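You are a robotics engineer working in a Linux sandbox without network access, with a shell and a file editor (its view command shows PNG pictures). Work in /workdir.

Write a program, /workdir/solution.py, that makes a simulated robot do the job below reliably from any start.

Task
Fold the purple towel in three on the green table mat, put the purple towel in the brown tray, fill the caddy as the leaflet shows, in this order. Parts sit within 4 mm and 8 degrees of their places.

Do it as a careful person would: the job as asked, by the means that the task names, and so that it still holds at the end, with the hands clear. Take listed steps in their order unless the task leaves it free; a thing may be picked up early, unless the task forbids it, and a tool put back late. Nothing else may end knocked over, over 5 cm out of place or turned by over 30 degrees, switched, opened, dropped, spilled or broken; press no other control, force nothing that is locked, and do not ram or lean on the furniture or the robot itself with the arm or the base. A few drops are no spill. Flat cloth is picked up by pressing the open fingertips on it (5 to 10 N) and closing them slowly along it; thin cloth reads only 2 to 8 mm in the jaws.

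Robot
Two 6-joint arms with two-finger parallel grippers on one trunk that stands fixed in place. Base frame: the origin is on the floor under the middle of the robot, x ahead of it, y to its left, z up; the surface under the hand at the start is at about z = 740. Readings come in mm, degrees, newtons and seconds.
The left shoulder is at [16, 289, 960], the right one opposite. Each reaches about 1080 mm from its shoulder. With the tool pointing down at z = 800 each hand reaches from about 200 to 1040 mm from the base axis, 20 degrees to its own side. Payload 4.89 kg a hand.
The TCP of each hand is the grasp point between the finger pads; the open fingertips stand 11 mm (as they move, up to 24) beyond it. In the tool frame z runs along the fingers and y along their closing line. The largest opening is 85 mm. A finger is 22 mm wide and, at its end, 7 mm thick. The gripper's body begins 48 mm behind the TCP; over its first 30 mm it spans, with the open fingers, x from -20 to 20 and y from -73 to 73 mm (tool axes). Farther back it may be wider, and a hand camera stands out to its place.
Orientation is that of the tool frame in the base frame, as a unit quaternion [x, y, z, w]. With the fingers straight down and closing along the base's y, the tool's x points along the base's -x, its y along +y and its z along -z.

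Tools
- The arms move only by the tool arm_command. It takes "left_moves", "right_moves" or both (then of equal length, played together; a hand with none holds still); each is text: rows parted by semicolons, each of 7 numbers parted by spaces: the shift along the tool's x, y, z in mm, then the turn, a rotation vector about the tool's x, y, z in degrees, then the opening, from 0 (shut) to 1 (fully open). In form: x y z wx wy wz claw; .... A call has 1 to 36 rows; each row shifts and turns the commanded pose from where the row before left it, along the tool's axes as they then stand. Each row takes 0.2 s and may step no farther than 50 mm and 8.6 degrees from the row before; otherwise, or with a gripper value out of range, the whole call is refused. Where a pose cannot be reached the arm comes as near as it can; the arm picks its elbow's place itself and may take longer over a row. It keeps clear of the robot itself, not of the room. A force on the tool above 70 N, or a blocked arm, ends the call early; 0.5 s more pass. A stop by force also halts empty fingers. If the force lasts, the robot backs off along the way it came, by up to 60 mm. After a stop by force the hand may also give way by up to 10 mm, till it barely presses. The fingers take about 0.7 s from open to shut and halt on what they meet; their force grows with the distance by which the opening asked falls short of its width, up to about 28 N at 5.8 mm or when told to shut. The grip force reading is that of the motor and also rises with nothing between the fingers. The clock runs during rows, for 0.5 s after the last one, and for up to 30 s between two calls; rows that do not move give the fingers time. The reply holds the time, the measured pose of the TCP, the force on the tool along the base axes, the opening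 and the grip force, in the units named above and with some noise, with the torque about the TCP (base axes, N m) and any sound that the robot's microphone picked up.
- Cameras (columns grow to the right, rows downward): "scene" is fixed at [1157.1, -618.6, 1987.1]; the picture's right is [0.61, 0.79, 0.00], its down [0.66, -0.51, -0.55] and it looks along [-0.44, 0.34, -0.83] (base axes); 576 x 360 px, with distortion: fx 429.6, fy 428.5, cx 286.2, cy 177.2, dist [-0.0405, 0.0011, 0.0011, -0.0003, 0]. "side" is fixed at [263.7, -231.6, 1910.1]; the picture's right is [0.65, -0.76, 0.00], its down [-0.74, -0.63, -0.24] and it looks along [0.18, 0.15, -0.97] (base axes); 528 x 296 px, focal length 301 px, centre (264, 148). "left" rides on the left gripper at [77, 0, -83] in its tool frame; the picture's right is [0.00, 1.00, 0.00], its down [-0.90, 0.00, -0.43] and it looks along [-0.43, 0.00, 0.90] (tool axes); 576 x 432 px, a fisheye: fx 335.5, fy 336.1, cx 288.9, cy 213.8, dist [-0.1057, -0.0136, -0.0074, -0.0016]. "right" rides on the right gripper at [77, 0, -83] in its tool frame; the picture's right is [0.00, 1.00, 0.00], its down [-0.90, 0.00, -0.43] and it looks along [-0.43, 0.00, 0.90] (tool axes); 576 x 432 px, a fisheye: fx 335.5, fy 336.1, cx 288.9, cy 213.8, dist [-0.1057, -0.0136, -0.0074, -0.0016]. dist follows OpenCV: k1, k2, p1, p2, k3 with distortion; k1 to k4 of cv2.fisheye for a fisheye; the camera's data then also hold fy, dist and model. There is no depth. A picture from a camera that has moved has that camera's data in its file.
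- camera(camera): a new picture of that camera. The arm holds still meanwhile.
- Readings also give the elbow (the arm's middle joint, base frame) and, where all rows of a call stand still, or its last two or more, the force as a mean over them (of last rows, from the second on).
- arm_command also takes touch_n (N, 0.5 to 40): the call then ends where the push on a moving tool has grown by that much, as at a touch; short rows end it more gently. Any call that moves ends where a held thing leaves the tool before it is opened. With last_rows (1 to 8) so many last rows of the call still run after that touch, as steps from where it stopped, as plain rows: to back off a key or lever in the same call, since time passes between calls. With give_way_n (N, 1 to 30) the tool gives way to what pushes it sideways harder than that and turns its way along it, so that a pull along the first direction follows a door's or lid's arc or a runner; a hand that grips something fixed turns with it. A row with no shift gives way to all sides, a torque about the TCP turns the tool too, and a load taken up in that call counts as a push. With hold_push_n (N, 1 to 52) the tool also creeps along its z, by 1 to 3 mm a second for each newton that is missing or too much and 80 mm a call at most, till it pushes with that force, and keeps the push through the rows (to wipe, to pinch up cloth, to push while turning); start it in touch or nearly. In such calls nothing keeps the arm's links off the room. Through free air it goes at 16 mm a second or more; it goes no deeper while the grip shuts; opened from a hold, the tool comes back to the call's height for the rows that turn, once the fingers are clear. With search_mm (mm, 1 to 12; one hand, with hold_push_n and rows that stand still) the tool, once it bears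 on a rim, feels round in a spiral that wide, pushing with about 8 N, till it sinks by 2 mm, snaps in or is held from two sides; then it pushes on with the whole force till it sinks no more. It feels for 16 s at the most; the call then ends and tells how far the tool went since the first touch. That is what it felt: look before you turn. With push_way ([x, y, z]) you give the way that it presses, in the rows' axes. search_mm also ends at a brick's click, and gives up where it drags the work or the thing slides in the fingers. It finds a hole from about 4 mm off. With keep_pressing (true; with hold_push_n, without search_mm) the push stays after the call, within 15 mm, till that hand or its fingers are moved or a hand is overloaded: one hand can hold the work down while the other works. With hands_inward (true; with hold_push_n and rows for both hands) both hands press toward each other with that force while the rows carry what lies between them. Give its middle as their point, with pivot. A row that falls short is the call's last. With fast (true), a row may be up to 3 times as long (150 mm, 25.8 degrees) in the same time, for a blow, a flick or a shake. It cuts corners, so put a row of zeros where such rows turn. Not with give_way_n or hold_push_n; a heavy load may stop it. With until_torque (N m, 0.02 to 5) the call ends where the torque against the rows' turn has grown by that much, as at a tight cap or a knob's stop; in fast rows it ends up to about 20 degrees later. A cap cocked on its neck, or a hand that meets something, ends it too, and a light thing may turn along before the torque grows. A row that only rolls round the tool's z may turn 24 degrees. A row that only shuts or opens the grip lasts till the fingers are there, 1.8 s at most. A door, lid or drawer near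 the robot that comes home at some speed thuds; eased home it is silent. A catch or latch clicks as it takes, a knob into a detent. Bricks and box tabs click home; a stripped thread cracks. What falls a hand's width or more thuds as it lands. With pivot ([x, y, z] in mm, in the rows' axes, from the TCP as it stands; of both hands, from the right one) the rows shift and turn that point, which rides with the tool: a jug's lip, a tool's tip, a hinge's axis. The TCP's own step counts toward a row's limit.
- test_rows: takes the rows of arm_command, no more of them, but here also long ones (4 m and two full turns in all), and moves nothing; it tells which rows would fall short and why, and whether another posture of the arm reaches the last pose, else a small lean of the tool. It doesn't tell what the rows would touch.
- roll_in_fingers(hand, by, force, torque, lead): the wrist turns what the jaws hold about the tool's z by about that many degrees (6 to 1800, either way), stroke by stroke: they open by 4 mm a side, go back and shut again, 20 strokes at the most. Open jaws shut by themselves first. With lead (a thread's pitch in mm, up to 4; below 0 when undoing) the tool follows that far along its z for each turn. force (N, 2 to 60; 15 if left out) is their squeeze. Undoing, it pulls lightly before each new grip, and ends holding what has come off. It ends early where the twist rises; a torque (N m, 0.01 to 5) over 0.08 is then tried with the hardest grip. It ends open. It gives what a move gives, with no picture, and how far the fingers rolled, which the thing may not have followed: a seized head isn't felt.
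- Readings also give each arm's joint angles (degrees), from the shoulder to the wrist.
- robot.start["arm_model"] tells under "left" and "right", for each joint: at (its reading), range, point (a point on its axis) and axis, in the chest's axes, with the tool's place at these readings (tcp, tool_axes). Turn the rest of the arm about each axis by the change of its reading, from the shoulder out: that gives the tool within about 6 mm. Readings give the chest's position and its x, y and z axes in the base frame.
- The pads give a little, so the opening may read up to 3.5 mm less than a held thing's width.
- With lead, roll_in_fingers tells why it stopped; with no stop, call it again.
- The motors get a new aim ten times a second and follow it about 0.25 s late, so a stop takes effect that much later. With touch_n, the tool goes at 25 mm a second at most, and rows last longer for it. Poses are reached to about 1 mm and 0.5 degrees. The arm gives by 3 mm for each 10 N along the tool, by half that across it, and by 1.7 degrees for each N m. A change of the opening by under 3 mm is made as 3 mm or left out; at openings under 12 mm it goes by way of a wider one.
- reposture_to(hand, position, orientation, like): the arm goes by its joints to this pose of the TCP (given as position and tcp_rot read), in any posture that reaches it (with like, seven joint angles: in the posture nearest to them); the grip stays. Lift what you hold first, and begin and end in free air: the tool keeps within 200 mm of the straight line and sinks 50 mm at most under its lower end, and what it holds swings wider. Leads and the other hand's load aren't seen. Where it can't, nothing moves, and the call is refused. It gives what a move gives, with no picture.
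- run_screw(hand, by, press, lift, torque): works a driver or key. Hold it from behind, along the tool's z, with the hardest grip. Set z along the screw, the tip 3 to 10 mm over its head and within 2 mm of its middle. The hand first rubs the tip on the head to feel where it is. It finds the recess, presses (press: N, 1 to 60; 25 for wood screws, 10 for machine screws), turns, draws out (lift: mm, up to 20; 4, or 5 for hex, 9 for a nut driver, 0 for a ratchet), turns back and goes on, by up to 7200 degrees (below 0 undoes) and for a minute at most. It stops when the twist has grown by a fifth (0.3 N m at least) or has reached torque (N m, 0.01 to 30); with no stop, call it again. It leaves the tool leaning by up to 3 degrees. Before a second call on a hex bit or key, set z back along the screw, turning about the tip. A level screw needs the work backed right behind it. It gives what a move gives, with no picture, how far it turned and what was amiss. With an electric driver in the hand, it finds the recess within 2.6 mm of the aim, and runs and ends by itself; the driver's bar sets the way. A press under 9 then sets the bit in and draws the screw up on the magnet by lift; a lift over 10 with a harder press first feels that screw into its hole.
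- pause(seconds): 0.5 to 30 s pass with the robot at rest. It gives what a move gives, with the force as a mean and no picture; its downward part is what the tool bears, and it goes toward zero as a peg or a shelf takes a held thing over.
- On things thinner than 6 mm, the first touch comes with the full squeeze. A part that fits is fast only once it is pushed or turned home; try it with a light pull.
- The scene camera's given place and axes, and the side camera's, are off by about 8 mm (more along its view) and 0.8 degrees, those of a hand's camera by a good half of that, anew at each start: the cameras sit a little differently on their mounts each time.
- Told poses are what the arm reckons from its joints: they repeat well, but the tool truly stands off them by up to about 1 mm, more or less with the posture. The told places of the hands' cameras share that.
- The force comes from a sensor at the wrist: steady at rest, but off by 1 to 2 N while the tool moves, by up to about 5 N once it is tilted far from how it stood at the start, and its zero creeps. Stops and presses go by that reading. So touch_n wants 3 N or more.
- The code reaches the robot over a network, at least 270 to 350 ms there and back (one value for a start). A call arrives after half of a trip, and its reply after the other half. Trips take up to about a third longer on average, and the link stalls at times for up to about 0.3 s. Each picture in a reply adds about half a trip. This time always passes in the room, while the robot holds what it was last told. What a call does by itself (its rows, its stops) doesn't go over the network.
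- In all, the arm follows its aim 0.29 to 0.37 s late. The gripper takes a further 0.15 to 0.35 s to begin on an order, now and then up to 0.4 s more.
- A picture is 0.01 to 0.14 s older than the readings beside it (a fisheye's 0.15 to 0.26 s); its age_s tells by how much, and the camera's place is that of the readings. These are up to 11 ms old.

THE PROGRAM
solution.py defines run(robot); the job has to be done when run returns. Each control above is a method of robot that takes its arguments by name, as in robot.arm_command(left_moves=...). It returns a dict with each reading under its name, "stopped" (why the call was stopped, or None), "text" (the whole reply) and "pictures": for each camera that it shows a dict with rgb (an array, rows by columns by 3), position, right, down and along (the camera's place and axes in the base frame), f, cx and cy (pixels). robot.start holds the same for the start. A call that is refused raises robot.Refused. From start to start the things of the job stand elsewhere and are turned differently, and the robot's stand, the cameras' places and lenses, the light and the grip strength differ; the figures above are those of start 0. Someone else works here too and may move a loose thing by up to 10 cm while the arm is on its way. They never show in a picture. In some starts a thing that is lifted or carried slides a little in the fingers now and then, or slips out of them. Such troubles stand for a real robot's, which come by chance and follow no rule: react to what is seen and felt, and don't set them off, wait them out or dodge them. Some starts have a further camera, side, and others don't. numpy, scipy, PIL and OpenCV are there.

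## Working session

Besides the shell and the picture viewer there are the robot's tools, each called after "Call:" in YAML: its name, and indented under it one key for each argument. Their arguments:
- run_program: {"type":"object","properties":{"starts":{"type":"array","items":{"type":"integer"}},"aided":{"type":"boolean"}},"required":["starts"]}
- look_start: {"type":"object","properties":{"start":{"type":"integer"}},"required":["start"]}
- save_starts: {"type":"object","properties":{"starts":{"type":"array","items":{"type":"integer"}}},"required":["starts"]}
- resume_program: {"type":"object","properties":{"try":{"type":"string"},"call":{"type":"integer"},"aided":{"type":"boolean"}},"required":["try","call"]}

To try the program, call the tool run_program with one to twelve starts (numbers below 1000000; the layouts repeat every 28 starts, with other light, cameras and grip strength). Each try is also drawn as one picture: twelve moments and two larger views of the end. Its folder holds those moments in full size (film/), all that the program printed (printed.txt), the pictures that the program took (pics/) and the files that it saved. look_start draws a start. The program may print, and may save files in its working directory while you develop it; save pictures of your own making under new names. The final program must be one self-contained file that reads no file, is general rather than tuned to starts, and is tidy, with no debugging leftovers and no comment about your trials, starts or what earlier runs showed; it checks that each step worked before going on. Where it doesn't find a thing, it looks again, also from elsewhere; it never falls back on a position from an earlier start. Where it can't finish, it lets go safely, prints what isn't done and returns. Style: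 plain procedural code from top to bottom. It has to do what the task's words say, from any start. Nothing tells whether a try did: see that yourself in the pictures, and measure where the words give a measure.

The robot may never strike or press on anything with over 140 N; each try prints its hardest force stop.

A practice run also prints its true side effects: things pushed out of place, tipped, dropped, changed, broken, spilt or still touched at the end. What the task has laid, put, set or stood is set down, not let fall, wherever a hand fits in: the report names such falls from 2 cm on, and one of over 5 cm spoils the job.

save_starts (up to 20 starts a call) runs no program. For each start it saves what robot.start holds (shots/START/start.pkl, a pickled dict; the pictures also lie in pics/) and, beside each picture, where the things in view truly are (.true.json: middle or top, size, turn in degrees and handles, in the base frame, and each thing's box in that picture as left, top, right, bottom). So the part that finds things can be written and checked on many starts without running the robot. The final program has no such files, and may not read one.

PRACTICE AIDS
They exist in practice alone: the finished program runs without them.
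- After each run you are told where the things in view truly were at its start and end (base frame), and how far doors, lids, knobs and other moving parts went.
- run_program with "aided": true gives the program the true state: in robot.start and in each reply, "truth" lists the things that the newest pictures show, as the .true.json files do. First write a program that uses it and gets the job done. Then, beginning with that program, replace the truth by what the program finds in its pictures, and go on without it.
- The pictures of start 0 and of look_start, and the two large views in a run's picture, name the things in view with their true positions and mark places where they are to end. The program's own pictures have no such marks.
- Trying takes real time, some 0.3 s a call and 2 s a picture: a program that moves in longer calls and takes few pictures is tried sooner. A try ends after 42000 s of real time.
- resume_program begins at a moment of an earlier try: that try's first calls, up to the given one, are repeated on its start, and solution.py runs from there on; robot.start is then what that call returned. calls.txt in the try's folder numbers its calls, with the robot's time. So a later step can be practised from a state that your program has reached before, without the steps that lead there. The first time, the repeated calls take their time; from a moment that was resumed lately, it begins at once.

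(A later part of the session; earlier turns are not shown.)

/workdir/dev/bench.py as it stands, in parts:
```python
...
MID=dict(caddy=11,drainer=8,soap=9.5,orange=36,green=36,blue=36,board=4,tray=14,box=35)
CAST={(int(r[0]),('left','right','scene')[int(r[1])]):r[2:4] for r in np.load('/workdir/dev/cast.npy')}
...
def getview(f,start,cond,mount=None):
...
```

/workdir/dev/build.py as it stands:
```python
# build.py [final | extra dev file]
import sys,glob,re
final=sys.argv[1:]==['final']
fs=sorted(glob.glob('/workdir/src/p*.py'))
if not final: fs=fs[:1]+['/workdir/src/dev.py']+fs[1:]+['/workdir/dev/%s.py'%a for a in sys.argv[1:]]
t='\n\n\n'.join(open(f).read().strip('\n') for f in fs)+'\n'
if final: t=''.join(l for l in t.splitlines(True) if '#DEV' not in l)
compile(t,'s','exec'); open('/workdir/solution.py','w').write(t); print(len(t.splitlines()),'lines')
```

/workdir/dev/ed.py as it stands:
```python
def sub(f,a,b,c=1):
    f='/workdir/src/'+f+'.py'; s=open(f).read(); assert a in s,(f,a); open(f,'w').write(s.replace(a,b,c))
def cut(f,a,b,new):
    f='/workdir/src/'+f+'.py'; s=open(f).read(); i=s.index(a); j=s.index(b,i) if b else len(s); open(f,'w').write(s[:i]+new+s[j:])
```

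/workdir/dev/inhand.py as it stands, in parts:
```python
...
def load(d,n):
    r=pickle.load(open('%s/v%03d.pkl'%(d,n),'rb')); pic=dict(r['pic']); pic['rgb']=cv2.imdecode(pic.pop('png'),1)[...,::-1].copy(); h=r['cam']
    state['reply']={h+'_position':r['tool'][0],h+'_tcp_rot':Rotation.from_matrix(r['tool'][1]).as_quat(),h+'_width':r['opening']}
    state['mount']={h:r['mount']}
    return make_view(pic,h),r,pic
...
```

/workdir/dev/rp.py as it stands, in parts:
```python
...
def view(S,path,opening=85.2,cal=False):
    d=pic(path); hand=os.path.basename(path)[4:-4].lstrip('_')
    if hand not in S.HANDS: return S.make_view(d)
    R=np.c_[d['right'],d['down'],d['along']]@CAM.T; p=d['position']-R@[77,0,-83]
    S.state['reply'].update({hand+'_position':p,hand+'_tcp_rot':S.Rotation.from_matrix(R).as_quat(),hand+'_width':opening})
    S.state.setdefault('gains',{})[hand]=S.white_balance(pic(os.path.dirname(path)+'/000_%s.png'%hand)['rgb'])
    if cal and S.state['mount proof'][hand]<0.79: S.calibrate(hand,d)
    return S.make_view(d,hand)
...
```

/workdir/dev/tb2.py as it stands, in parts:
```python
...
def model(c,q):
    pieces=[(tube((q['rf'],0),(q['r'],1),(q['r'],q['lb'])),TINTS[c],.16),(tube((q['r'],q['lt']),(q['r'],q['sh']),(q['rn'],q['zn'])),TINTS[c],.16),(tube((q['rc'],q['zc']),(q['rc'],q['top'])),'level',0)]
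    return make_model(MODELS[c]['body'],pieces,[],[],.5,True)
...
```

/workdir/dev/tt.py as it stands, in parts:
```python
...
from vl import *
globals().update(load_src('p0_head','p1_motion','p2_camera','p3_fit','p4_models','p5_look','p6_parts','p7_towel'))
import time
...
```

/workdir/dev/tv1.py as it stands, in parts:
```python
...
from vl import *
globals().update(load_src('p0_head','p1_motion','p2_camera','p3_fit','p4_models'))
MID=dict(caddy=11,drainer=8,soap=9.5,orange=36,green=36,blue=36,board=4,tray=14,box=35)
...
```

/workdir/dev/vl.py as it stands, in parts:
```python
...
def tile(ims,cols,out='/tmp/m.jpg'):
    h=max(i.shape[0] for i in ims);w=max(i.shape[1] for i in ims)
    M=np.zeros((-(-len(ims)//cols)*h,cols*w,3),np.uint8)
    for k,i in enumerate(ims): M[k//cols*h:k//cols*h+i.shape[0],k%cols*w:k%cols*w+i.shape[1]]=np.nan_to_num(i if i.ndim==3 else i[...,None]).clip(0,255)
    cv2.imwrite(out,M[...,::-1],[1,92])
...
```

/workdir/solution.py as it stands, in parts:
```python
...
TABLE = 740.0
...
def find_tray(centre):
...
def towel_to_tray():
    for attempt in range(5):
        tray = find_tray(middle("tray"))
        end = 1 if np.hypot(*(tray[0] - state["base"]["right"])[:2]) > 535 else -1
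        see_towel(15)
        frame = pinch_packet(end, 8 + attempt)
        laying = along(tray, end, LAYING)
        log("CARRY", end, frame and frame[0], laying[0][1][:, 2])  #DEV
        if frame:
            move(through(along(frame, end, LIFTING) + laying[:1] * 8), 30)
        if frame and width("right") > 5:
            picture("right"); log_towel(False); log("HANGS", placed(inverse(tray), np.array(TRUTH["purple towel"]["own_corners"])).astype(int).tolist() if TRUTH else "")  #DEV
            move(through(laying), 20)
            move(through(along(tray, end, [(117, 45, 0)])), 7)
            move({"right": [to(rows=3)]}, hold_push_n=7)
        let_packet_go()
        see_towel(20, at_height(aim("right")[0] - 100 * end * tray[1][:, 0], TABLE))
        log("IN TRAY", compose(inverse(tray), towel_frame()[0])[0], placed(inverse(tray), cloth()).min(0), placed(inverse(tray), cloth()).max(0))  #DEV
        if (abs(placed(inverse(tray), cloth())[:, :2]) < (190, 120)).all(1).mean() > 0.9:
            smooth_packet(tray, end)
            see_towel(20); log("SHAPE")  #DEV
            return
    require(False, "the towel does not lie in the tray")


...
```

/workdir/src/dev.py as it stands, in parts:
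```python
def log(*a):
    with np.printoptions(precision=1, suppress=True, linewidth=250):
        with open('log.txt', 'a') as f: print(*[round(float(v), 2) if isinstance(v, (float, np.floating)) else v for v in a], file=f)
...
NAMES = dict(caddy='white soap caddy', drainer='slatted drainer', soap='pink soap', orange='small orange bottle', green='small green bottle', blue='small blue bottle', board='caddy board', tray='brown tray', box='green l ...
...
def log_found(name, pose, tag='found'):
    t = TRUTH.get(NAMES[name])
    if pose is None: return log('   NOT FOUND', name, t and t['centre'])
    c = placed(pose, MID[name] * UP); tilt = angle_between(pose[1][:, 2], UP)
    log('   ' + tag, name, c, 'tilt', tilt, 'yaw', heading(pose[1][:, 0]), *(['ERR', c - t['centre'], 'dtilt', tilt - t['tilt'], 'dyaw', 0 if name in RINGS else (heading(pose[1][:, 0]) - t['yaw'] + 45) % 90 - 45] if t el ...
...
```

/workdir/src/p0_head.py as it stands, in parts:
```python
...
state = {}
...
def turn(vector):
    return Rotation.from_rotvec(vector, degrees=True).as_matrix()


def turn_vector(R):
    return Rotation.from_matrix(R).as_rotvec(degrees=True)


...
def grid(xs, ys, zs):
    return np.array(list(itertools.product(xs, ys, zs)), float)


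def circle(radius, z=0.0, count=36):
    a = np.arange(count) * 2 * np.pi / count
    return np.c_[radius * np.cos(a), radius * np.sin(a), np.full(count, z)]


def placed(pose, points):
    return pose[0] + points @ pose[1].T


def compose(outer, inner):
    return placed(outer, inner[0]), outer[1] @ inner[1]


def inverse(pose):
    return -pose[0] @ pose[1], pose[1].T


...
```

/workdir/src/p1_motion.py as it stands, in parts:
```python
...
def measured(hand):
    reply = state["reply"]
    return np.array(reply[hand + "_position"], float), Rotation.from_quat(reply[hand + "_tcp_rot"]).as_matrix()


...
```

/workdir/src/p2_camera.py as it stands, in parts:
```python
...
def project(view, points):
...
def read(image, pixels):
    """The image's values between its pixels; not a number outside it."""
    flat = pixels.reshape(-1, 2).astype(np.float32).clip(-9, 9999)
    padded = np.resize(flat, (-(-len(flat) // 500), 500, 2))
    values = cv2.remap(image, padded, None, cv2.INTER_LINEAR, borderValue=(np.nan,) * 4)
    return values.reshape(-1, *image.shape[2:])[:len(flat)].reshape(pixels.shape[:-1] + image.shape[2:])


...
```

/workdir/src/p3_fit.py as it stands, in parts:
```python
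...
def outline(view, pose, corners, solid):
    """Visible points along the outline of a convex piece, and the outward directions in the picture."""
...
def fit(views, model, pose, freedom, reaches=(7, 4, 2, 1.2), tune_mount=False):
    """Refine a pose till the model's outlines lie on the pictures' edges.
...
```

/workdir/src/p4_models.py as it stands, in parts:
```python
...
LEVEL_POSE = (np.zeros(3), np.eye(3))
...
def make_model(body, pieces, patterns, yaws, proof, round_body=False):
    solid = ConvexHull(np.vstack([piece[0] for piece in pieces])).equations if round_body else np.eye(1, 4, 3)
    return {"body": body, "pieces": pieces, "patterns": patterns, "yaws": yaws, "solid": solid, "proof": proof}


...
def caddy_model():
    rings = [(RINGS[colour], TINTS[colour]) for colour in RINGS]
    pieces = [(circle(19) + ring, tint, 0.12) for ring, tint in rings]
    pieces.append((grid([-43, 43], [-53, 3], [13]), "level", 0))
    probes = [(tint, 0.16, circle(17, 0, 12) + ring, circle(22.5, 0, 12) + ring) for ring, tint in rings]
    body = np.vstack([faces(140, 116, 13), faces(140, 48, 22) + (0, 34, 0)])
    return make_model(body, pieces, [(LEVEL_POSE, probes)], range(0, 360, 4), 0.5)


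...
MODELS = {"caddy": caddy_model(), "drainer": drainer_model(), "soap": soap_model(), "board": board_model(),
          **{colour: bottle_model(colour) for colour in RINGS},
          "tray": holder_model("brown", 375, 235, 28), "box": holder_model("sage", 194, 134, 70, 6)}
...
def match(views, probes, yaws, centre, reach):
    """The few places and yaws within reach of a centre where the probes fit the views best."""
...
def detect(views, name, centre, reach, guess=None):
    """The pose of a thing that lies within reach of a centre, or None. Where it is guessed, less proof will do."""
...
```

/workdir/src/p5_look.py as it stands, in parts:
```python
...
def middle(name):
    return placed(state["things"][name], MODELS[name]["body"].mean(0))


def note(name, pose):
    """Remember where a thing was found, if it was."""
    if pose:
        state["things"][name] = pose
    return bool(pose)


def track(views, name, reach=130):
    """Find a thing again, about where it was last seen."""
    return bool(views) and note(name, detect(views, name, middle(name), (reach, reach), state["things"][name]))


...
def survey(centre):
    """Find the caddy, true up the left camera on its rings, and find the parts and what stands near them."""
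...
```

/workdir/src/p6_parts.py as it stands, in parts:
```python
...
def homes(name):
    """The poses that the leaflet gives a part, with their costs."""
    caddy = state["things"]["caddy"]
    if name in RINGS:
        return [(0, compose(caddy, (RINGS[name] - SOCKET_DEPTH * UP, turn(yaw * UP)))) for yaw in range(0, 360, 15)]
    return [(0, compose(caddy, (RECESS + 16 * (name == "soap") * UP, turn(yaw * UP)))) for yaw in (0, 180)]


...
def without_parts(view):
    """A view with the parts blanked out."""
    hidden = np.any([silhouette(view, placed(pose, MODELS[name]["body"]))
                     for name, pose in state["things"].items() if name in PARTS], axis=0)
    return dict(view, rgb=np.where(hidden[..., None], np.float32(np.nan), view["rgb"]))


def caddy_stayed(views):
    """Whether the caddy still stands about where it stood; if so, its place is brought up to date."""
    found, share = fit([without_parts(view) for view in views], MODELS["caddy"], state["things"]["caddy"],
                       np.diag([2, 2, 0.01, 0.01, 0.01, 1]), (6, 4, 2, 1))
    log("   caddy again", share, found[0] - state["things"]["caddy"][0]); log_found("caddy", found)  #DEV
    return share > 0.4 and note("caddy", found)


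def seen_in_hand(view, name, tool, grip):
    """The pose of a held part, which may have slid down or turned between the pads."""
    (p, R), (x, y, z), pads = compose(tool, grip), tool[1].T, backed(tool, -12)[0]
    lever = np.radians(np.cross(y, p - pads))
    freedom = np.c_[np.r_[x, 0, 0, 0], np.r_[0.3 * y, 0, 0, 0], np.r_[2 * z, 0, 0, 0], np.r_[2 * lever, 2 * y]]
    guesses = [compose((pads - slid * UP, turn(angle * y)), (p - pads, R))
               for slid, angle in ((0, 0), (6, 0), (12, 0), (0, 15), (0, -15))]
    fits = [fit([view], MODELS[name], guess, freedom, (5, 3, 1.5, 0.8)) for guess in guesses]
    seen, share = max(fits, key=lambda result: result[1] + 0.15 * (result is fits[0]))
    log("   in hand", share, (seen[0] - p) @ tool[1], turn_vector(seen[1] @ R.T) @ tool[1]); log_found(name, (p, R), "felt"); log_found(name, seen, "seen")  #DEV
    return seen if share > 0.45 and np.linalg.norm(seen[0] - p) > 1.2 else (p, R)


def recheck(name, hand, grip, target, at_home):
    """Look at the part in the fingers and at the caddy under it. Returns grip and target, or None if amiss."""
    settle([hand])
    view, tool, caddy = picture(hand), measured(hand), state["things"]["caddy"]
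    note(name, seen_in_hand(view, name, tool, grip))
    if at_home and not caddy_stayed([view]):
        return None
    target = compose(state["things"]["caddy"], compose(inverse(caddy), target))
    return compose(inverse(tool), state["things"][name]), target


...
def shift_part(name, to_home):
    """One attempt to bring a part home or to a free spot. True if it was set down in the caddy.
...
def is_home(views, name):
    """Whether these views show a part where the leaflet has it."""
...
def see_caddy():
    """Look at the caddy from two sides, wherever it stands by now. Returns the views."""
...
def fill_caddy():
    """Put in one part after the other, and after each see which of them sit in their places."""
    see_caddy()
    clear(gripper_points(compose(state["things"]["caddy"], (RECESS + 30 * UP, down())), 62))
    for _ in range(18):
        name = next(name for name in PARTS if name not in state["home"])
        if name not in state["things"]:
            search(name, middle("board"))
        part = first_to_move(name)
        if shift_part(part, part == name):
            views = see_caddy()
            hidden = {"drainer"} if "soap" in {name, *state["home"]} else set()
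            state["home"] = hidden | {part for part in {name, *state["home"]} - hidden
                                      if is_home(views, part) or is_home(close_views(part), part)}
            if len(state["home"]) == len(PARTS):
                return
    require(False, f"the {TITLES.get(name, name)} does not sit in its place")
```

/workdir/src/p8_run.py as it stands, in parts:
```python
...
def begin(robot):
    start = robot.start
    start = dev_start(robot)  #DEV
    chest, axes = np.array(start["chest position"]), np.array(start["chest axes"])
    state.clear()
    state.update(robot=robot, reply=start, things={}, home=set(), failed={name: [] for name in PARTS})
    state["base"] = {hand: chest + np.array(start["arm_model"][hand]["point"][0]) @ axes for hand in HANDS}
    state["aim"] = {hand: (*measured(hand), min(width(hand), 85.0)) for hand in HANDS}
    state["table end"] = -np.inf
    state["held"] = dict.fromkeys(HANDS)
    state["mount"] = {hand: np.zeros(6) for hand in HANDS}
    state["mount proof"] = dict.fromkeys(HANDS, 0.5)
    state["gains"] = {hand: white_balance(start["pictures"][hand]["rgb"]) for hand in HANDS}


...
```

Call:
run_program:
  starts: [2161,500022]
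  aided: true

```text
start 2161: the program ran to its end; ended at 504 s after 233 calls; force stops 0; side effects: none; picture: runs/073_start2161/film.png
truly, at the start (base frame, mm): purple towel middle [405.0, -209.0, 743.0], its own corners [[249.0, -433.0, 744.0], [547.0, -436.0, 743.0], [555.0, 6.0, 745.0], [257.0, 9.0, 743.0]], 100% lying open; green table mat top [405.0, -210.0, 740.0], turned -90.0 degrees; tray top [396.0, -591.0, 745.0], turned -82.0 degrees; white soap caddy middle [511.0, 142.0, 759.0], turned -90.0 degrees; slatted drainer middle [268.0, 227.0, 753.0], turned 175.0 degrees; pink soap middle [316.0, 119.0, 757.0], turned -14.0 degrees; small orange bottle middle [419.0, 33.0, 776.0], turned 156.0 degrees; small green bottle middle [338.0, 39.0, 776.0], turned 112.0 degrees; small blue bottle middle [342.0, 222.0, 784.0], turned 63.0 degrees; leaflet middle [745.0, -185.0, 873.0], turned -105.0 degrees; caddy board middle [419.0, 142.0, 744.0], turned -90.0 degrees; green linen box middle [560.0, 320.0, 775.0], turned -90.0 degrees; brown tray middle [396.0, -591.0, 754.0], turned -82.0 degrees
truly, at the end (base frame, mm): purple towel middle [393.0, -594.0, 757.0], its own corners [[235.0, -546.0, 748.0], [526.0, -513.0, 780.0], [534.0, -642.0, 755.0], [261.0, -660.0, 753.0]], 32% lying open; green table mat top [405.0, -210.0, 740.0], turned -90.0 degrees; tray top [396.0, -591.0, 745.0], turned -82.0 degrees; white soap caddy middle [512.0, 142.0, 759.0], turned -90.0 degrees; slatted drainer middle [488.0, 142.0, 765.0], turned 90.0 degrees; pink soap middle [488.0, 142.0, 782.0], turned -90.0 degrees; small orange bottle middle [547.0, 187.0, 793.0], turned 96.0 degrees; small green bottle middle [547.0, 142.0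, 793.0], turned 119.0 degrees; small blue bottle middle [546.0, 96.0, 793.0], turned 5.0 degrees; brown tray middle [396.0, -591.0, 754.0], turned -82.0 degrees; green linen box middle [560.0, 320.0, 775.0], turned -90.0 degrees; caddy board middle [419.0, 142.0, 744.0], turned -90.0 degrees; leaflet middle [745.0, -185.0, 873.0], turned -105.0 degrees
Done: the towel lies folded in the tray and the caddy is filled.

start 500022: the program ran to its end; ended at 780 s after 394 calls; force stops 0; side effects: none; picture: runs/073_start500022/film.png
truly, at the start (base frame, mm): purple towel middle [455.0, -259.0, 743.0], its own corners [[299.0, -483.0, 744.0], [597.0, -486.0, 743.0], [605.0, -44.0, 745.0], [307.0, -41.0, 743.0]], 100% lying open; green table mat top [455.0, -260.0, 740.0], turned -90.0 degrees; tray top [459.0, -665.0, 745.0], turned -104.0 degrees; white soap caddy middle [557.0, 11.0, 759.0], turned -86.0 degrees; slatted drainer middle [356.0, 166.0, 756.0], turned 17.0 degrees; pink soap middle [351.0, -58.0, 755.0], turned -148.0 degrees; small orange bottle middle [455.0, -47.0, 781.0], turned -158.0 degrees; small green bottle middle [325.0, 10.0, 784.0], turned -95.0 degrees; small blue bottle middle [525.0, 132.0, 784.0], turned 57.0 degrees; brown tray middle [459.0, -665.0, 754.0], turned -104.0 degrees; caddy board middle [440.0, 85.0, 744.0], turned -90.0 degrees
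truly, at the end (base frame, mm): purple towel middle [442.0, -664.0, 758.0], its own corners [[322.0, -553.0, 748.0], [598.0, -645.0, 779.0], [551.0, -764.0, 755.0], [295.0, -661.0, 756.0]], 32% lying open; green table mat top [455.0, -260.0, 740.0], turned -90.0 degrees; tray top [458.0, -665.0, 745.0], turned -104.0 degrees; white soap caddy middle [557.0, 11.0, 759.0], turned -86.0 degrees; slatted drainer middle [532.0, 9.0, 765.0], turned 95.0 degrees; pink soap middle [533.0, 9.0, 782.0], turned 95.0 degrees; small orange bottle middle [588.0, 58.0, 793.0], turned 148.0 degrees; small green bottle middle [591.0, 14.0, 793.0], turned -91.0 degrees; small blue bottle middle [594.0, -31.0, 793.0], turned 31.0 degrees; brown tray middle [458.0, -665.0, 754.0], turned -104.0 degrees; green linen box middle [611.0, 267.0, 775.0], turned -87.0 degrees
Done: the towel lies folded in the tray and the caddy is filled.
```

```bash
cd /workdir && grep "home? soap\|^mount" runs/073_start2161/log.txt; cat > /tmp/h.py <<'E'
import sys,pickle; sys.path.insert(0,'/workdir/dev'); from rp import *
from vl import tile
S=lib(); np.set_printoptions(precision=2,suppress=True); r='runs/072_start2161'
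survey(S,r,(385,127,740)); print(S.state['mount']['left'],S.state['things']['caddy'][0])
S.log=print; ims=[]
for ks in ((160,162),(164,166),(186,188),(190,192),(212,214)):
    vs=[view(S,r+'/pics/%03d_left.png'%k) for k in ks]
    if ks[0] in (160,186,212): S.caddy_stayed(vs)
    print(ks,S.is_home(vs,'soap'))
    if ks[0]<170:
      for v in vs:
        home=S.homes('soap')[0][1]; c=S.project(v,home[0]).astype(int)
        px=S.project(v,S.placed(home,S.outline(v,home,S.MODELS['soap']['pieces'][0][0],S.MODELS['soap']['solid'])[0]))
        for im in (v['rgb'],np.dstack([v['pink']*255]*3)):
            im=cv2.resize(np.nan_to_num(im)[c[1]-75:c[1]+75,c[0]-75:c[0]+75],None,fx=2.5,fy=2.5)
            for q in (px-c+75.5)*2.5: cv2.circle(im,tuple(q.astype(int)),1,(0,255,0))
            ims.append(im)
tile(ims,4,'pics/a.jpg')
E
python3 /tmp/h.py
```

```text
mount [1.09, 2.12, 1.54, 0.03, 0.03, 0.16]
   home? soap 0.92 [-0.3  0.7  0.8] [ 0.  -0.2 -0.2]
   home? soap 0.88 [-0.2  0.8  0.9] [ 0.1 -0.5 -0.3]
   home? soap 0.86 [-0.4  0.8  0.7] [-0.5 -0.1 -0.1]
   home? soap 0.9 [-0.4  0.9  0.5] [-0.2 -0.4 -0.1]
[ 0.39  1.87  0.12 -0.13  0.17  0.21] [511.77 141.45 749.6 ]Traceback (most recent call last):
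  File "/tmp/h.py", line 7, in <module>
    vs=[view(S,r+'/pics/%03d_left.png'%k) for k in ks]
        ~~~~^^^^^^^^^^^^^^^^^^^^^^^^^^^^^
  File "/workdir/dev/rp.py", line 16, in view
    d=pic(path); hand=os.path.basename(path)[4:-4].lstrip('_')
  File "/workdir/dev/rp.py", line 13, in pic
    d=json.load(open(path[:-4]+'.json')); d={k:(np.array(v,float) if isinstance(v,list) else v) for k,v in d.items()}
                ~~~~^^^^^^^^^^^^^^^^^^^
FileNotFoundError: [Errno 2] No such file or directory: 'runs/072_start2161/pics/160_left.json'
```

View /workdir/pics/a.jpg

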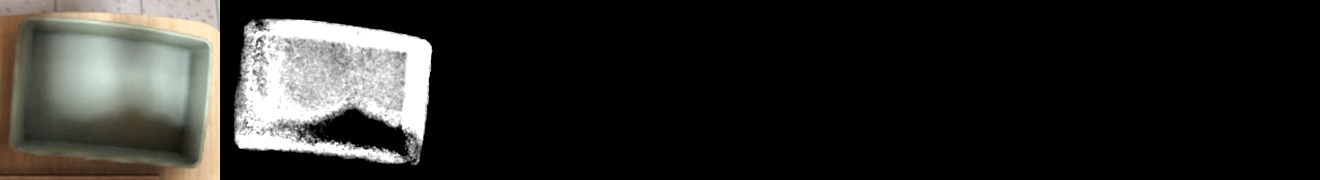

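```bash
cd /workdir && ls runs/072_start2161/pics | grep png | tr '\n' ' ' | cut -c1-900; grep camera runs/072_start2161/calls.txt | cut -d' ' -f1 | tr '\n' ' ' | cut -c1-300
```

```text
000_left.png 000_right.png 000_scene.png 000_side.png 004_right.png 006_right.png 010_left.png 013_left.png 015_left.png 018_left.png 020_left.png 024_left.png 028_right.png 030_left.png 032_right.png 035_right.png 050_right.png 057_right.png 065_right.png 068_left.png 069_right.png 072_right.png 085_right.png 087_right.png 090_right.png 094_right.png 107_right.png 127_left.png 129_left.png 131_left.png 133_left.png 138_left.png 144_left.png 151_left.png 154_left.png 156_left.png 158_left.png 163_left.png 171_left.png 173_left.png 175_left.png 177_left.png 181_left.png 187_left.png 195_left.png 197_left.png 199_left.png 201_left.png 204_left.png 206_left.png 210_left.png 215_left.png 223_left.png 225_left.png 227_left.png 230_left.png 232_left.png 234_left.png 238_left.png 243_left.png 251_left.png 253_left.png 255_left.png 257_left.png 260_left.png 262_left.png 266_left.png 271_left.png
3 5 8 10 12 14 16 18 21 23 24 27 37 42 48 50 51 54 64 66 68 72 82 99 101 103 105 109 114 121 123 125 127 131 138 140 142 144 148 153 160 162 164 166 168 170 174 179 186 188 190 192 194 196 200 205 212 214 216 218 220 222 226 231 238 240 242 244 246 248 252 257 264 266 268 270 272 274 278 283 290 292
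```

```bash
cd /workdir && cat >> dev/rp.py <<'E'
def callpics(run):
    cs=[int(l.split()[0]) for l in open(run+'/calls.txt') if 'camera' in l]
    fs=sorted((f for f in glob.glob(run+'/pics/*.png') if '/000_' not in f),key=lambda f:int(os.path.basename(f).split('_')[0]))
    return dict(zip(cs,fs))
E
sed -i "s|view(S,r+'/pics/%03d_left.png'%k)|view(S,callpics(r)[k])|" /tmp/h.py && python3 /tmp/h.py
```

```text
[ 0.39  1.87  0.12 -0.13  0.17  0.21] [511.77 141.45 749.6 ]
(160, 162) False
(164, 166) False
(186, 188) False
(190, 192) False
(212, 214) False
```

View /workdir/pics/a.jpg

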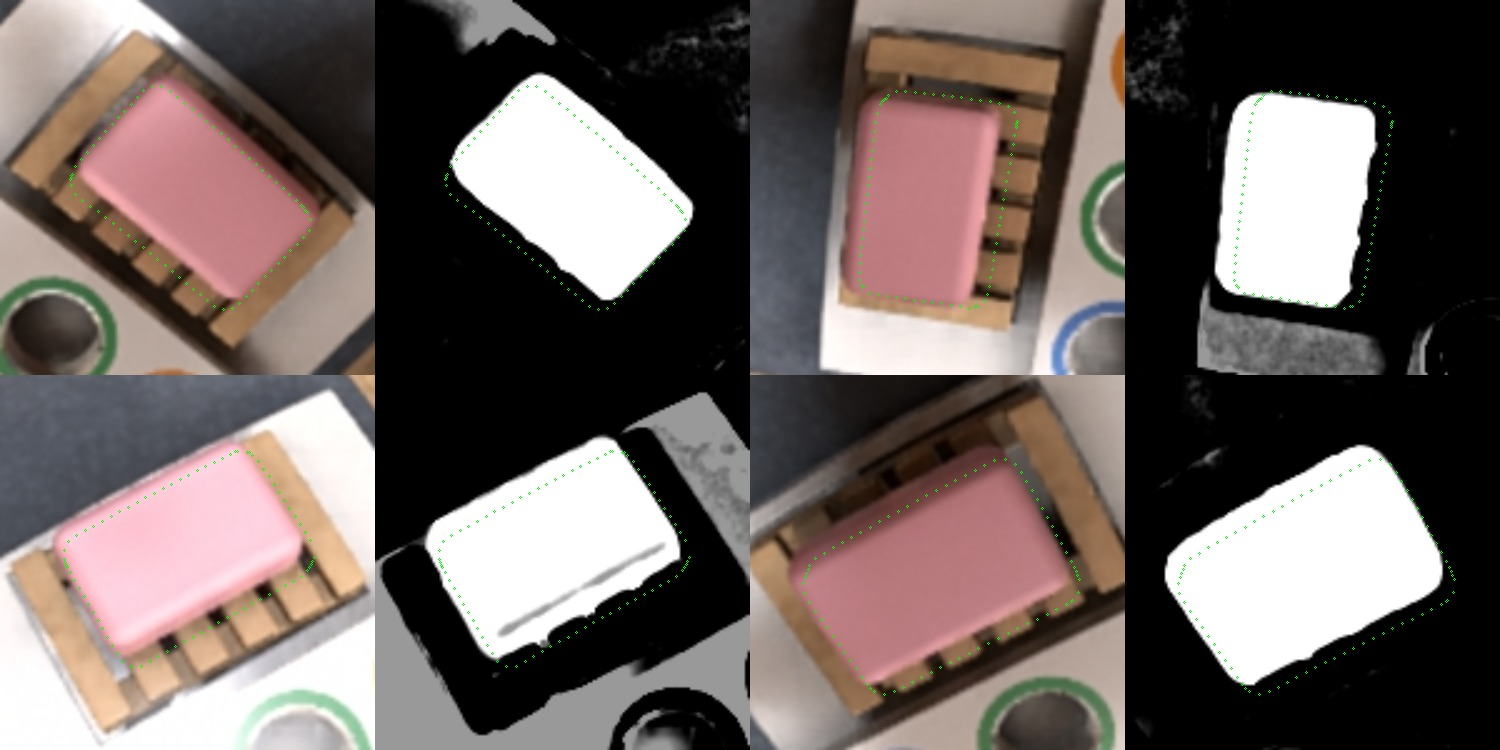

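```bash
cd /workdir && cat > /tmp/h2.py <<'E'
import sys,pickle; sys.path.insert(0,'/workdir/dev'); from rp import *
from vl import tile
S=lib(); np.set_printoptions(precision=2,suppress=True); r='runs/072_start2161'; P=callpics(r)
survey(S,r,(385,127,740)); T=S.state['things']; ims=[]; print(S.turn_vector(T['caddy'][1]))
def draw(v):
    im=cv2.resize(np.nan_to_num(v['rgb']),None,fx=1.3,fy=1.3)
    for n in ('caddy','soap'):
        for pc in S.MODELS[n]['pieces']:
            for q in S.project(v,S.placed(T[n],S.outline(v,T[n],pc[0],S.MODELS[n]['solid'])[0]))*1.3: cv2.circle(im,tuple(q.astype(int)),1,(0,255,0))
    ims.append(im)
T['drainer']=S.homes('drainer')[0][1]
for cv,pk,k in (((138,140),(142,144),153),((160,162),(168,170),179),((186,188),(194,196),205),((212,214),(220,222),231)):
    S.caddy_stayed([view(S,P[j]) for j in cv]); print('caddy',T['caddy'][0])
    S.track([view(S,P[j]) for j in pk],'soap'); print('soap',S.middle('soap'))
    v=view(S,P[k],34); tool=S.measured('left'); print('tool',tool[0],tool[1][:,2])
    home=S.homes('soap')[0][1]; grip=S.compose(S.inverse(tool),(home[0]+28*S.UP,home[1])); T['soap']=S.seen_in_hand(v,'soap',tool,grip); print('  in hand',T['soap'][0]-home[0])
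    print('  ',S.caddy_stayed([v]),T['caddy'][0]); draw(v)
tile(ims[:2],2,'pics/a.jpg')
E
python3 /tmp/h2.py; grep -A14 "PLACE soap True" runs/073_start2161/log.txt | cut -c1-170
```

```text
[ -0.42   0.54 -90.28]
caddy [513.05 140.84 749.6 ]
soap [333.5  117.67 758.43]
tool [487.88 140.5  827.39] [-0.01  0.   -1.  ]
  in hand [-0.  0. 28.]
   True [508.01 140.41 749.6 ]
caddy [512.65 141.37 749.6 ]
soap [484.35 140.71 783.19]
tool [487.65 140.95 829.13] [-0.01 -0.   -1.  ]
  in hand [ 0.  0. 28.]
   True [507.77 141.31 749.6 ]
caddy [512.69 141.27 749.6 ]
soap [482.97 141.   783.  ]
tool [487.7  140.81 828.47] [-0.01  0.   -1.  ]
  in hand [ 0.  0. 28.]
   True [507.56 140.4  749.6 ]
caddy [512.63 141.37 749.6 ]
soap [483.26 140.86 783.81]
tool [487.23 140.29 827.48] [-0.01  0.01 -1.  ]
  in hand [ 0.  0. 28.]
   True [507.71 140.76 749.6 ]
PLACE soap True [488.2 141.4 774.1] [-0. -0. -1.] -90.1
   t=348.7 l [488.  142.  831.2] e [-0.6  0.6 -0.1] F [-0.7 -0.1 -0.3] w 36.0   
   view 42 left [0.0]
   in hand 0.88 [0.6 0.1 0.2] [-0.  -0.1  0. ]
   felt soap [487.7 141.7 811.6] tilt 0.74 yaw 89.92 ERR [ 0.7 -1.3  0.6] dtilt 0.74 dyaw 0.92
   seen soap [487.8 142.4 811.4] tilt 0.77 yaw 89.92 ERR [ 0.8 -0.6  0.4] dtilt 0.77 dyaw 0.92
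   caddy again 0.97 [-0.5 -0.5  0. ]
   found caddy [512.6 140.9 760.3] tilt 0.81 yaw -90.13 ERR [ 0.6 -1.1  1.3] dtilt 0.81 dyaw -0.13
   t=352.7 l [488.3 141.1 810.8] e [0.  0.1 0.5] F [ 0.  -0.2 -0.1] w 36.0   
   t=355.0 l [489.  140.9 802.5] e [ 0.9 -0.1  2.2] F [ 0.2 -0.2  1. ] w 36.0 {'touch_n': 4} stopped in row 6 (left hand): the force on the tool changed by as much as was
   set down True -0.79
   t=357.6 l [489.  140.9 802.5] e [-0.   0.  -0.2] F [-0.2 -0.2  0.8] w 36.0   
   t=360.8 l [489.4 140.6 875.1] e [-0.3 -0.8  0.1] F [ 0.2 -0.4  0. ] w 45.8   
   t=362.4 l [525.3 128.1 917.6] e [-0.4 -0.8 -0.5] F [-0.3 -0.5 -0.3] w 84.7   
   view 43 left [0.01]
```

View /workdir/pics/a.jpg

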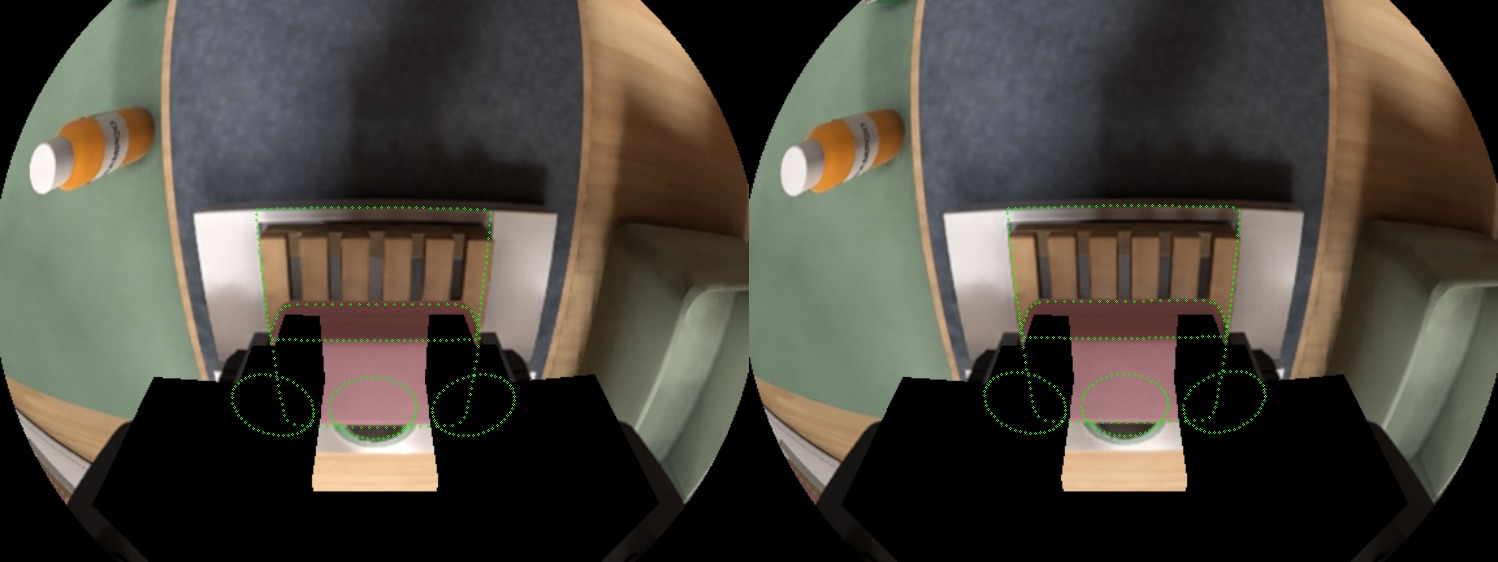

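```bash
cd /workdir && cat > /tmp/cs.py <<'E'
import sys; sys.path.insert(0,'/workdir/dev')
from bench import *
from multiprocessing import Pool
C=[]; best={}
for r in sorted(glob.glob('/workdir/runs/0[4-7]*_start*')):
    s=int(r.split('start')[1])
    if os.path.exists(r+'/log.txt') and (s,'left') in CAST and os.path.exists(r+'/v010.pkl') and len(re.findall('PLACE \\w+ True',open(r+'/log.txt').read()))>=5: best[s]=r
for s,r in best.items():
    L=open(r+'/log.txt').read().split('\n')
    for i,l in enumerate(L):
        if re.match('PLACE \\w+ True',l):
            k=[int(x.split()[1]) for x in L[i:i+4] if x.strip().startswith('view')]
            if k: C.append((s,r,k[0],l.split()[1]))
base=S.MODELS['caddy']; F=np.diag([2, 2, 0.01, 0.01, 0.01, 1])
def outer(a,b,z=13): return dict(base,pieces=base['pieces']+[(S.grid([-a,a],[-b,9],[z]),'level',0)])
def two(v,m,p):
    a,b=(S.fit([v],m,p,F,re) for re in ((2,1),(6,4,2,1))); return b if b[1]>a[1]+0.1 else a
def multi(v,m,p):
    fs=[S.fit([v],m,(p[0]+d,p[1]),F,(2.5,1.5,1)) for d in np.vstack([np.zeros(3),S.circle(4,0,6)])]
    return max(fs,key=lambda f:f[1]+.12*(f is fs[0]))
VAR=dict(old=lambda v,p:S.fit([v],base,p,F,(6,4,2,1)),outer=lambda v,p:S.fit([v],outer(70,58),p,F,(6,4,2,1)),two=lambda v,p:two(v,base,p),both=lambda v,p:two(v,outer(70,58),p),multi=lambda v,p:multi(v,outer(70,58),p))
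def one(c):
    s,r,k,n=c; v,d=getview(r+'/v%03d.pkl'%k,s,'none'); T=S.state['things']=dict(d['things']); t=d['truth'][NAMES[n]]
    T[n]=(np.array(t['centre'])-MID[n]*S.UP,S.turn(t['yaw']*S.UP)); v=S.without_parts(v); rng=np.random.default_rng(k); o={}
    tc=np.array(d['truth'][NAMES['caddy']]['centre'])
    if np.linalg.norm(S.placed(T['caddy'],11*S.UP)-tc)>4: return None
    for mag in (0,1.5,5,40):
        dd=S.turn(rng.uniform(0,360)*S.UP)[:,0]*mag
        for name,f in VAR.items():
            p,sh=f(v,(T['caddy'][0]+dd,T['caddy'][1])); o[name,mag]=(np.linalg.norm((S.placed(p,11*S.UP)-tc)[:2]),sh)
    return c,o
with Pool(2) as P: R=[r for r in P.map(one,C) if r]
print(len(R))
for mag in (0,1.5,5,40):
    for name in VAR:
        e=np.array([o[name,mag] for c,o in R]); print(mag,name,'err mean %.2f >2.2: %d >3: %d  share min %.2f p5 %.2f max %.2f n>.4 %d'%(e[:,0].mean(),(e[:,0]>2.2).sum(),(e[:,0]>3).sum(),e[:,1].min(),np.percentile(e[:,1],5),e[:,1].max(),(e[:,1]>.4).sum()))
E
time python3 /tmp/cs.py
```

```text
125
0 old err mean 0.65 >2.2: 0 >3: 0  share min 0.47 p5 0.50 max 1.00 n>.4 125
0 outer err mean 0.68 >2.2: 1 >3: 1  share min 0.49 p5 0.58 max 0.94 n>.4 125
0 two err mean 0.65 >2.2: 0 >3: 0  share min 0.47 p5 0.50 max 1.00 n>.4 125
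0 both err mean 0.66 >2.2: 0 >3: 0  share min 0.52 p5 0.58 max 0.94 n>.4 125
0 multi err mean 0.66 >2.2: 0 >3: 0  share min 0.52 p5 0.58 max 0.94 n>.4 125
1.5 old err mean 0.65 >2.2: 0 >3: 0  share min 0.47 p5 0.50 max 1.00 n>.4 125
1.5 outer err mean 0.73 >2.2: 4 >3: 1  share min 0.48 p5 0.55 max 0.94 n>.4 125
1.5 two err mean 0.65 >2.2: 0 >3: 0  share min 0.47 p5 0.50 max 1.00 n>.4 125
1.5 both err mean 0.67 >2.2: 1 >3: 0  share min 0.50 p5 0.58 max 0.94 n>.4 125
1.5 multi err mean 0.67 >2.2: 0 >3: 0  share min 0.53 p5 0.58 max 0.93 n>.4 125
5 old err mean 0.76 >2.2: 2 >3: 2  share min 0.16 p5 0.50 max 1.00 n>.4 123
5 outer err mean 0.79 >2.2: 5 >3: 2  share min 0.48 p5 0.56 max 0.94 n>.4 125
5 two err mean 0.87 >2.2: 4 >3: 4  share min 0.11 p5 0.50 max 1.05 n>.4 123
5 both err mean 0.83 >2.2: 6 >3: 4  share min 0.38 p5 0.52 max 0.94 n>.4 124
5 multi err mean 0.74 >2.2: 3 >3: 3  share min 0.52 p5 0.58 max 0.94 n>.4 125
40 old err mean 39.77 >2.2: 125 >3: 125  share min 0.00 p5 0.02 max 0.74 n>.4 9
40 outer err mean 39.93 >2.2: 125 >3: 125  share min 0.02 p5 0.08 max 0.56 n>.4 6
40 two err mean 40.19 >2.2: 125 >3: 125  share min 0.00 p5 0.02 max 0.74 n>.4 9
40 both err mean 40.25 >2.2: 125 >3: 125  share min 0.02 p5 0.05 max 0.56 n>.4 8
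40 multi err mean 40.27 >2.2: 125 >3: 125  share min 0.02 p5 0.05 max 0.55 n>.4 5
real	0m57.673s
user	1m51.274s
sys	0m1.135s
```

```bash
cd /workdir && python3 - <<'E'
s=open('/tmp/cs.py').read()
i=s.index('VAR=dict('); j=s.index('\n',i)
s=s[:i]+'''def sil(a,b,c=0): return dict(base,pieces=base['pieces']+[(np.vstack([S.grid([-a,a],[-b,b],[0,13]),S.grid([-a,a],[10,b],[22])]),'level',c)])
def tops(c): return dict(base,pieces=base['pieces']+[(S.grid([-70,70],[-58,9],[13]),'level',c),(S.grid([-70,70],[10,58],[22]),'level',c)])
def hull(c): return dict(base,pieces=base['pieces']+[(np.vstack([S.grid([-70,70],[-58],[13]),S.grid([-70,70],[10,58],[22])]),'level',c)])
MM=dict(o69=outer(69,57),o71=outer(71,59),sil=sil(70,58),tops0=tops(0),tops=tops(.15))
VAR={k:(lambda v,p,m=m:multi(v,m,p)) for k,m in MM.items()}; VAR['topswide']=lambda v,p:S.fit([v],MM['tops'],p,F,(6,4,2,1))'''+s[j:]
s=s.replace('(0,1.5,5,40)','(1.5,5,12,40)')
open('/tmp/cs2.py','w').write(s)
E
time python3 /tmp/cs2.py
```

```text
125
1.5 o69 err mean 0.75 >2.2: 0 >3: 0  share min 0.50 p5 0.54 max 0.93 n>.4 125
1.5 o71 err mean 0.82 >2.2: 2 >3: 0  share min 0.38 p5 0.46 max 0.84 n>.4 124
1.5 sil err mean 0.67 >2.2: 0 >3: 0  share min 0.64 p5 0.69 max 0.99 n>.4 125
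1.5 tops0 err mean 0.66 >2.2: 0 >3: 0  share min 0.61 p5 0.69 max 0.94 n>.4 125
1.5 tops err mean 0.67 >2.2: 0 >3: 0  share min 0.53 p5 0.64 max 0.92 n>.4 125
1.5 topswide err mean 0.83 >2.2: 8 >3: 3  share min 0.47 p5 0.53 max 0.92 n>.4 125
5 o69 err mean 0.91 >2.2: 5 >3: 5  share min 0.42 p5 0.51 max 0.93 n>.4 125
5 o71 err mean 0.99 >2.2: 10 >3: 6  share min 0.33 p5 0.43 max 0.82 n>.4 123
5 sil err mean 0.66 >2.2: 0 >3: 0  share min 0.64 p5 0.69 max 1.00 n>.4 125
5 tops0 err mean 0.68 >2.2: 1 >3: 1  share min 0.53 p5 0.68 max 0.95 n>.4 125
5 tops err mean 0.69 >2.2: 1 >3: 1  share min 0.40 p5 0.63 max 0.92 n>.4 125
5 topswide err mean 0.88 >2.2: 9 >3: 8  share min 0.41 p5 0.50 max 0.92 n>.4 125
12 o69 err mean 10.45 >2.2: 124 >3: 123  share min 0.10 p5 0.16 max 0.61 n>.4 15
12 o71 err mean 10.68 >2.2: 125 >3: 125  share min 0.05 p5 0.14 max 0.50 n>.4 18
12 sil err mean 10.46 >2.2: 125 >3: 125  share min 0.17 p5 0.23 max 0.58 n>.4 32
12 tops0 err mean 10.75 >2.2: 125 >3: 125  share min 0.12 p5 0.20 max 0.55 n>.4 38
12 tops err mean 9.35 >2.2: 115 >3: 114  share min 0.05 p5 0.10 max 0.86 n>.4 14
12 topswide err mean 8.10 >2.2: 105 >3: 104  share min 0.06 p5 0.14 max 0.88 n>.4 23
40 o69 err mean 40.28 >2.2: 125 >3: 125  share min 0.02 p5 0.07 max 0.60 n>.4 5
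40 o71 err mean 40.36 >2.2: 125 >3: 125  share min 0.02 p5 0.04 max 0.56 n>.4 6
40 sil err mean 40.31 >2.2: 125 >3: 125  share min 0.03 p5 0.10 max 0.66 n>.4 10
40 tops0 err mean 40.29 >2.2: 125 >3: 125  share min 0.01 p5 0.07 max 0.63 n>.4 6
40 tops err mean 40.37 >2.2: 125 >3: 125  share min 0.00 p5 0.02 max 0.48 n>.4 4
40 topswide err mean 40.28 >2.2: 125 >3: 125  share min 0.00 p5 0.03 max 0.48 n>.4 5
real	4m18.254s
user	8m13.294s
sys	0m1.501s
```

```bash
cd /workdir && python3 - <<'E'
import sys; sys.path.insert(0,'dev')
from ed import *
sub('p4_models','''    return make_model(body, pieces, [(LEVEL_POSE, probes)], range(0, 360, 4), 0.5)
''','''    shell = np.vstack([grid([-70, 70], [-58, 58], [0, 13]), grid([-70, 70], [10, 58], [22])])
    return dict(make_model(body, pieces, [(LEVEL_POSE, probes)], range(0, 360, 4), 0.5), shell=[(shell, "level", 0)])
''')
cut('p6_parts','def caddy_stayed','def seen_in_hand','''def caddy_stayed(views, proof=0.55):
    """Whether the caddy still stands about where it stood; if so, its place is brought up to date."""
    views, model, (p, R) = [without_parts(view) for view in views], MODELS["caddy"], state["things"]["caddy"]
    whole, freedom = dict(model, pieces=model["pieces"] + model["shell"]), np.diag([2, 2, 0.01, 0.01, 0.01, 1])
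    fits = [fit(views, whole, (place, R), freedom, (2.5, 1.5, 1)) for place in (p, *(p + circle(4, 0, 6)))]
    found, share = max(fits, key=lambda result: result[1] + 0.12 * (result is fits[0]))
    log("   caddy again", share, found[0] - state["things"]["caddy"][0]); log_found("caddy", found)  #DEV
    return share > proof and note("caddy", found)


''')
sub('p6_parts','''    if at_home and not caddy_stayed([view]):
        return None
''','''    if at_home and not caddy_stayed([view], 0.55 - 0.08 * state["doubts"]):
        state["doubts"] += 1
        return None
''')
sub('p6_parts','''        if shift_part(part, part == name):
            views = see_caddy()
            hidden''','''        put_in = shift_part(part, part == name)
        views = see_caddy()
        if put_in:
            hidden''')
sub('p8_run','home=set(), failed','home=set(), doubts=0, failed')
E
python3 /tmp/h2.py | grep -B3 "True\|False" | grep -v "tool\|soap"
```

```text
  in hand [ 0.  0. 28.]
   True [513.23 140.8  749.6 ]
--
  in hand [ 0.  0. 28.]
   True [513.35 141.04 749.6 ]
--
  in hand [ 0.  0. 28.]
   True [513.19 141.15 749.6 ]
--
  in hand [ 0.  0. 28.]
   True [513.03 141.11 749.6 ]
```

```bash
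cd /workdir && python3 - <<'E'
import pickle,glob,numpy as np
n=0
for r in sorted(glob.glob('runs/0[3-7]*_start*')):
    last={}; fs=sorted(glob.glob(r+'/v*.pkl')); n+=len(fs)>20
    for f in fs:
        try: d=pickle.load(open(f,'rb'))
        except Exception: continue
        for N in ('brown tray','white soap caddy','green linen box','caddy board','leaflet'):
            t=d['truth'].get(N)
            if t:
                c=np.array(t['centre'])
                if N in last and np.linalg.norm(c-last[N])>12: print(f,N,c-last[N])
                last[N]=c
print(n)
E
```

```text
runs/035_start23/v032.pkl brown tray [  1. -34.   0.]
runs/035_start8/v025.pkl brown tray [  4. -25.   0.]
runs/038_start20/v023.pkl white soap caddy [-3. 15.  1.]
runs/038_start3/v035.pkl white soap caddy [-3. 19.  0.]
runs/070_start500002/v030.pkl green linen box [12.  2.  0.]
runs/070_start500002/v033.pkl green linen box [25. -2.  0.]
84
```

```bash
cd /workdir && cat > /tmp/tr.py <<'E'
import sys; sys.path.insert(0,'/workdir/dev')
from bench import *
o=[]
for r in sorted(glob.glob('/workdir/runs/0[5-7]*_start*')):
    s=int(r.split('start')[1])
    if not os.path.exists(r+'/log.txt') or (s,'right') not in CAST: continue
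    k=None
    for l in open(r+'/log.txt'):
        if l.strip().startswith('view') and 'right' in l: k=int(l.split()[1])
        if l.startswith('IN TRAY') and os.path.exists(r+'/v%03d.pkl'%k):
            v,d=getview(r+'/v%03d.pkl'%k,s,'none'); c=np.array(d['truth']['brown tray']['centre']); p=S.detect([v],'tray',c,(150,170))
            o.append((s,round(max([f[1] for f in S.state['last']],default=0),2),p and round(np.linalg.norm((p[0]-c)[:2]))))
print([(a,float(b),c) for a,b,c in o])
E
python3 /tmp/tr.py
```

```text
[(16, 0.7, 1), (18, 0.92, 4), (21, 0.88, 6), (16, 0.75, 1), (18, 0.96, 4), (1, 0.86, 1), (17, 0.95, 2), (19, 0.66, 1), (23, 0.81, 7), (26, 0.7, 7), (27, 0.91, 3), (5, 0.92, 5), (7, 0.91, 5), (1175, 0.83, 2), (1347, 0.93, 2), (1438, 0.66, 3), (500004, 0.89, 3), (500019, 0.88, 7), (500075, 0.86, 6), (500028, 0.74, 6), (500031, 0.59, 2), (500056, 0.84, 2), (500022, 0.64, 10)]
```

```bash
cd /workdir && python3 - <<'E'
import sys; sys.path.insert(0,'dev')
from ed import *
sub('p7_towel','''    for attempt in range(5):
        tray = find_tray(middle("tray"))
''','''    tray = find_tray(middle("tray"))
    for attempt in range(5):
''')
sub('p7_towel','''100 * end * tray[1][:, 0], TABLE))
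''','''100 * end * tray[1][:, 0], TABLE))
        tray = find_tray(middle("tray"))
''')
E
python3 dev/build.py final && awk 'length>120' solution.py
```

```text
1620 lines
```

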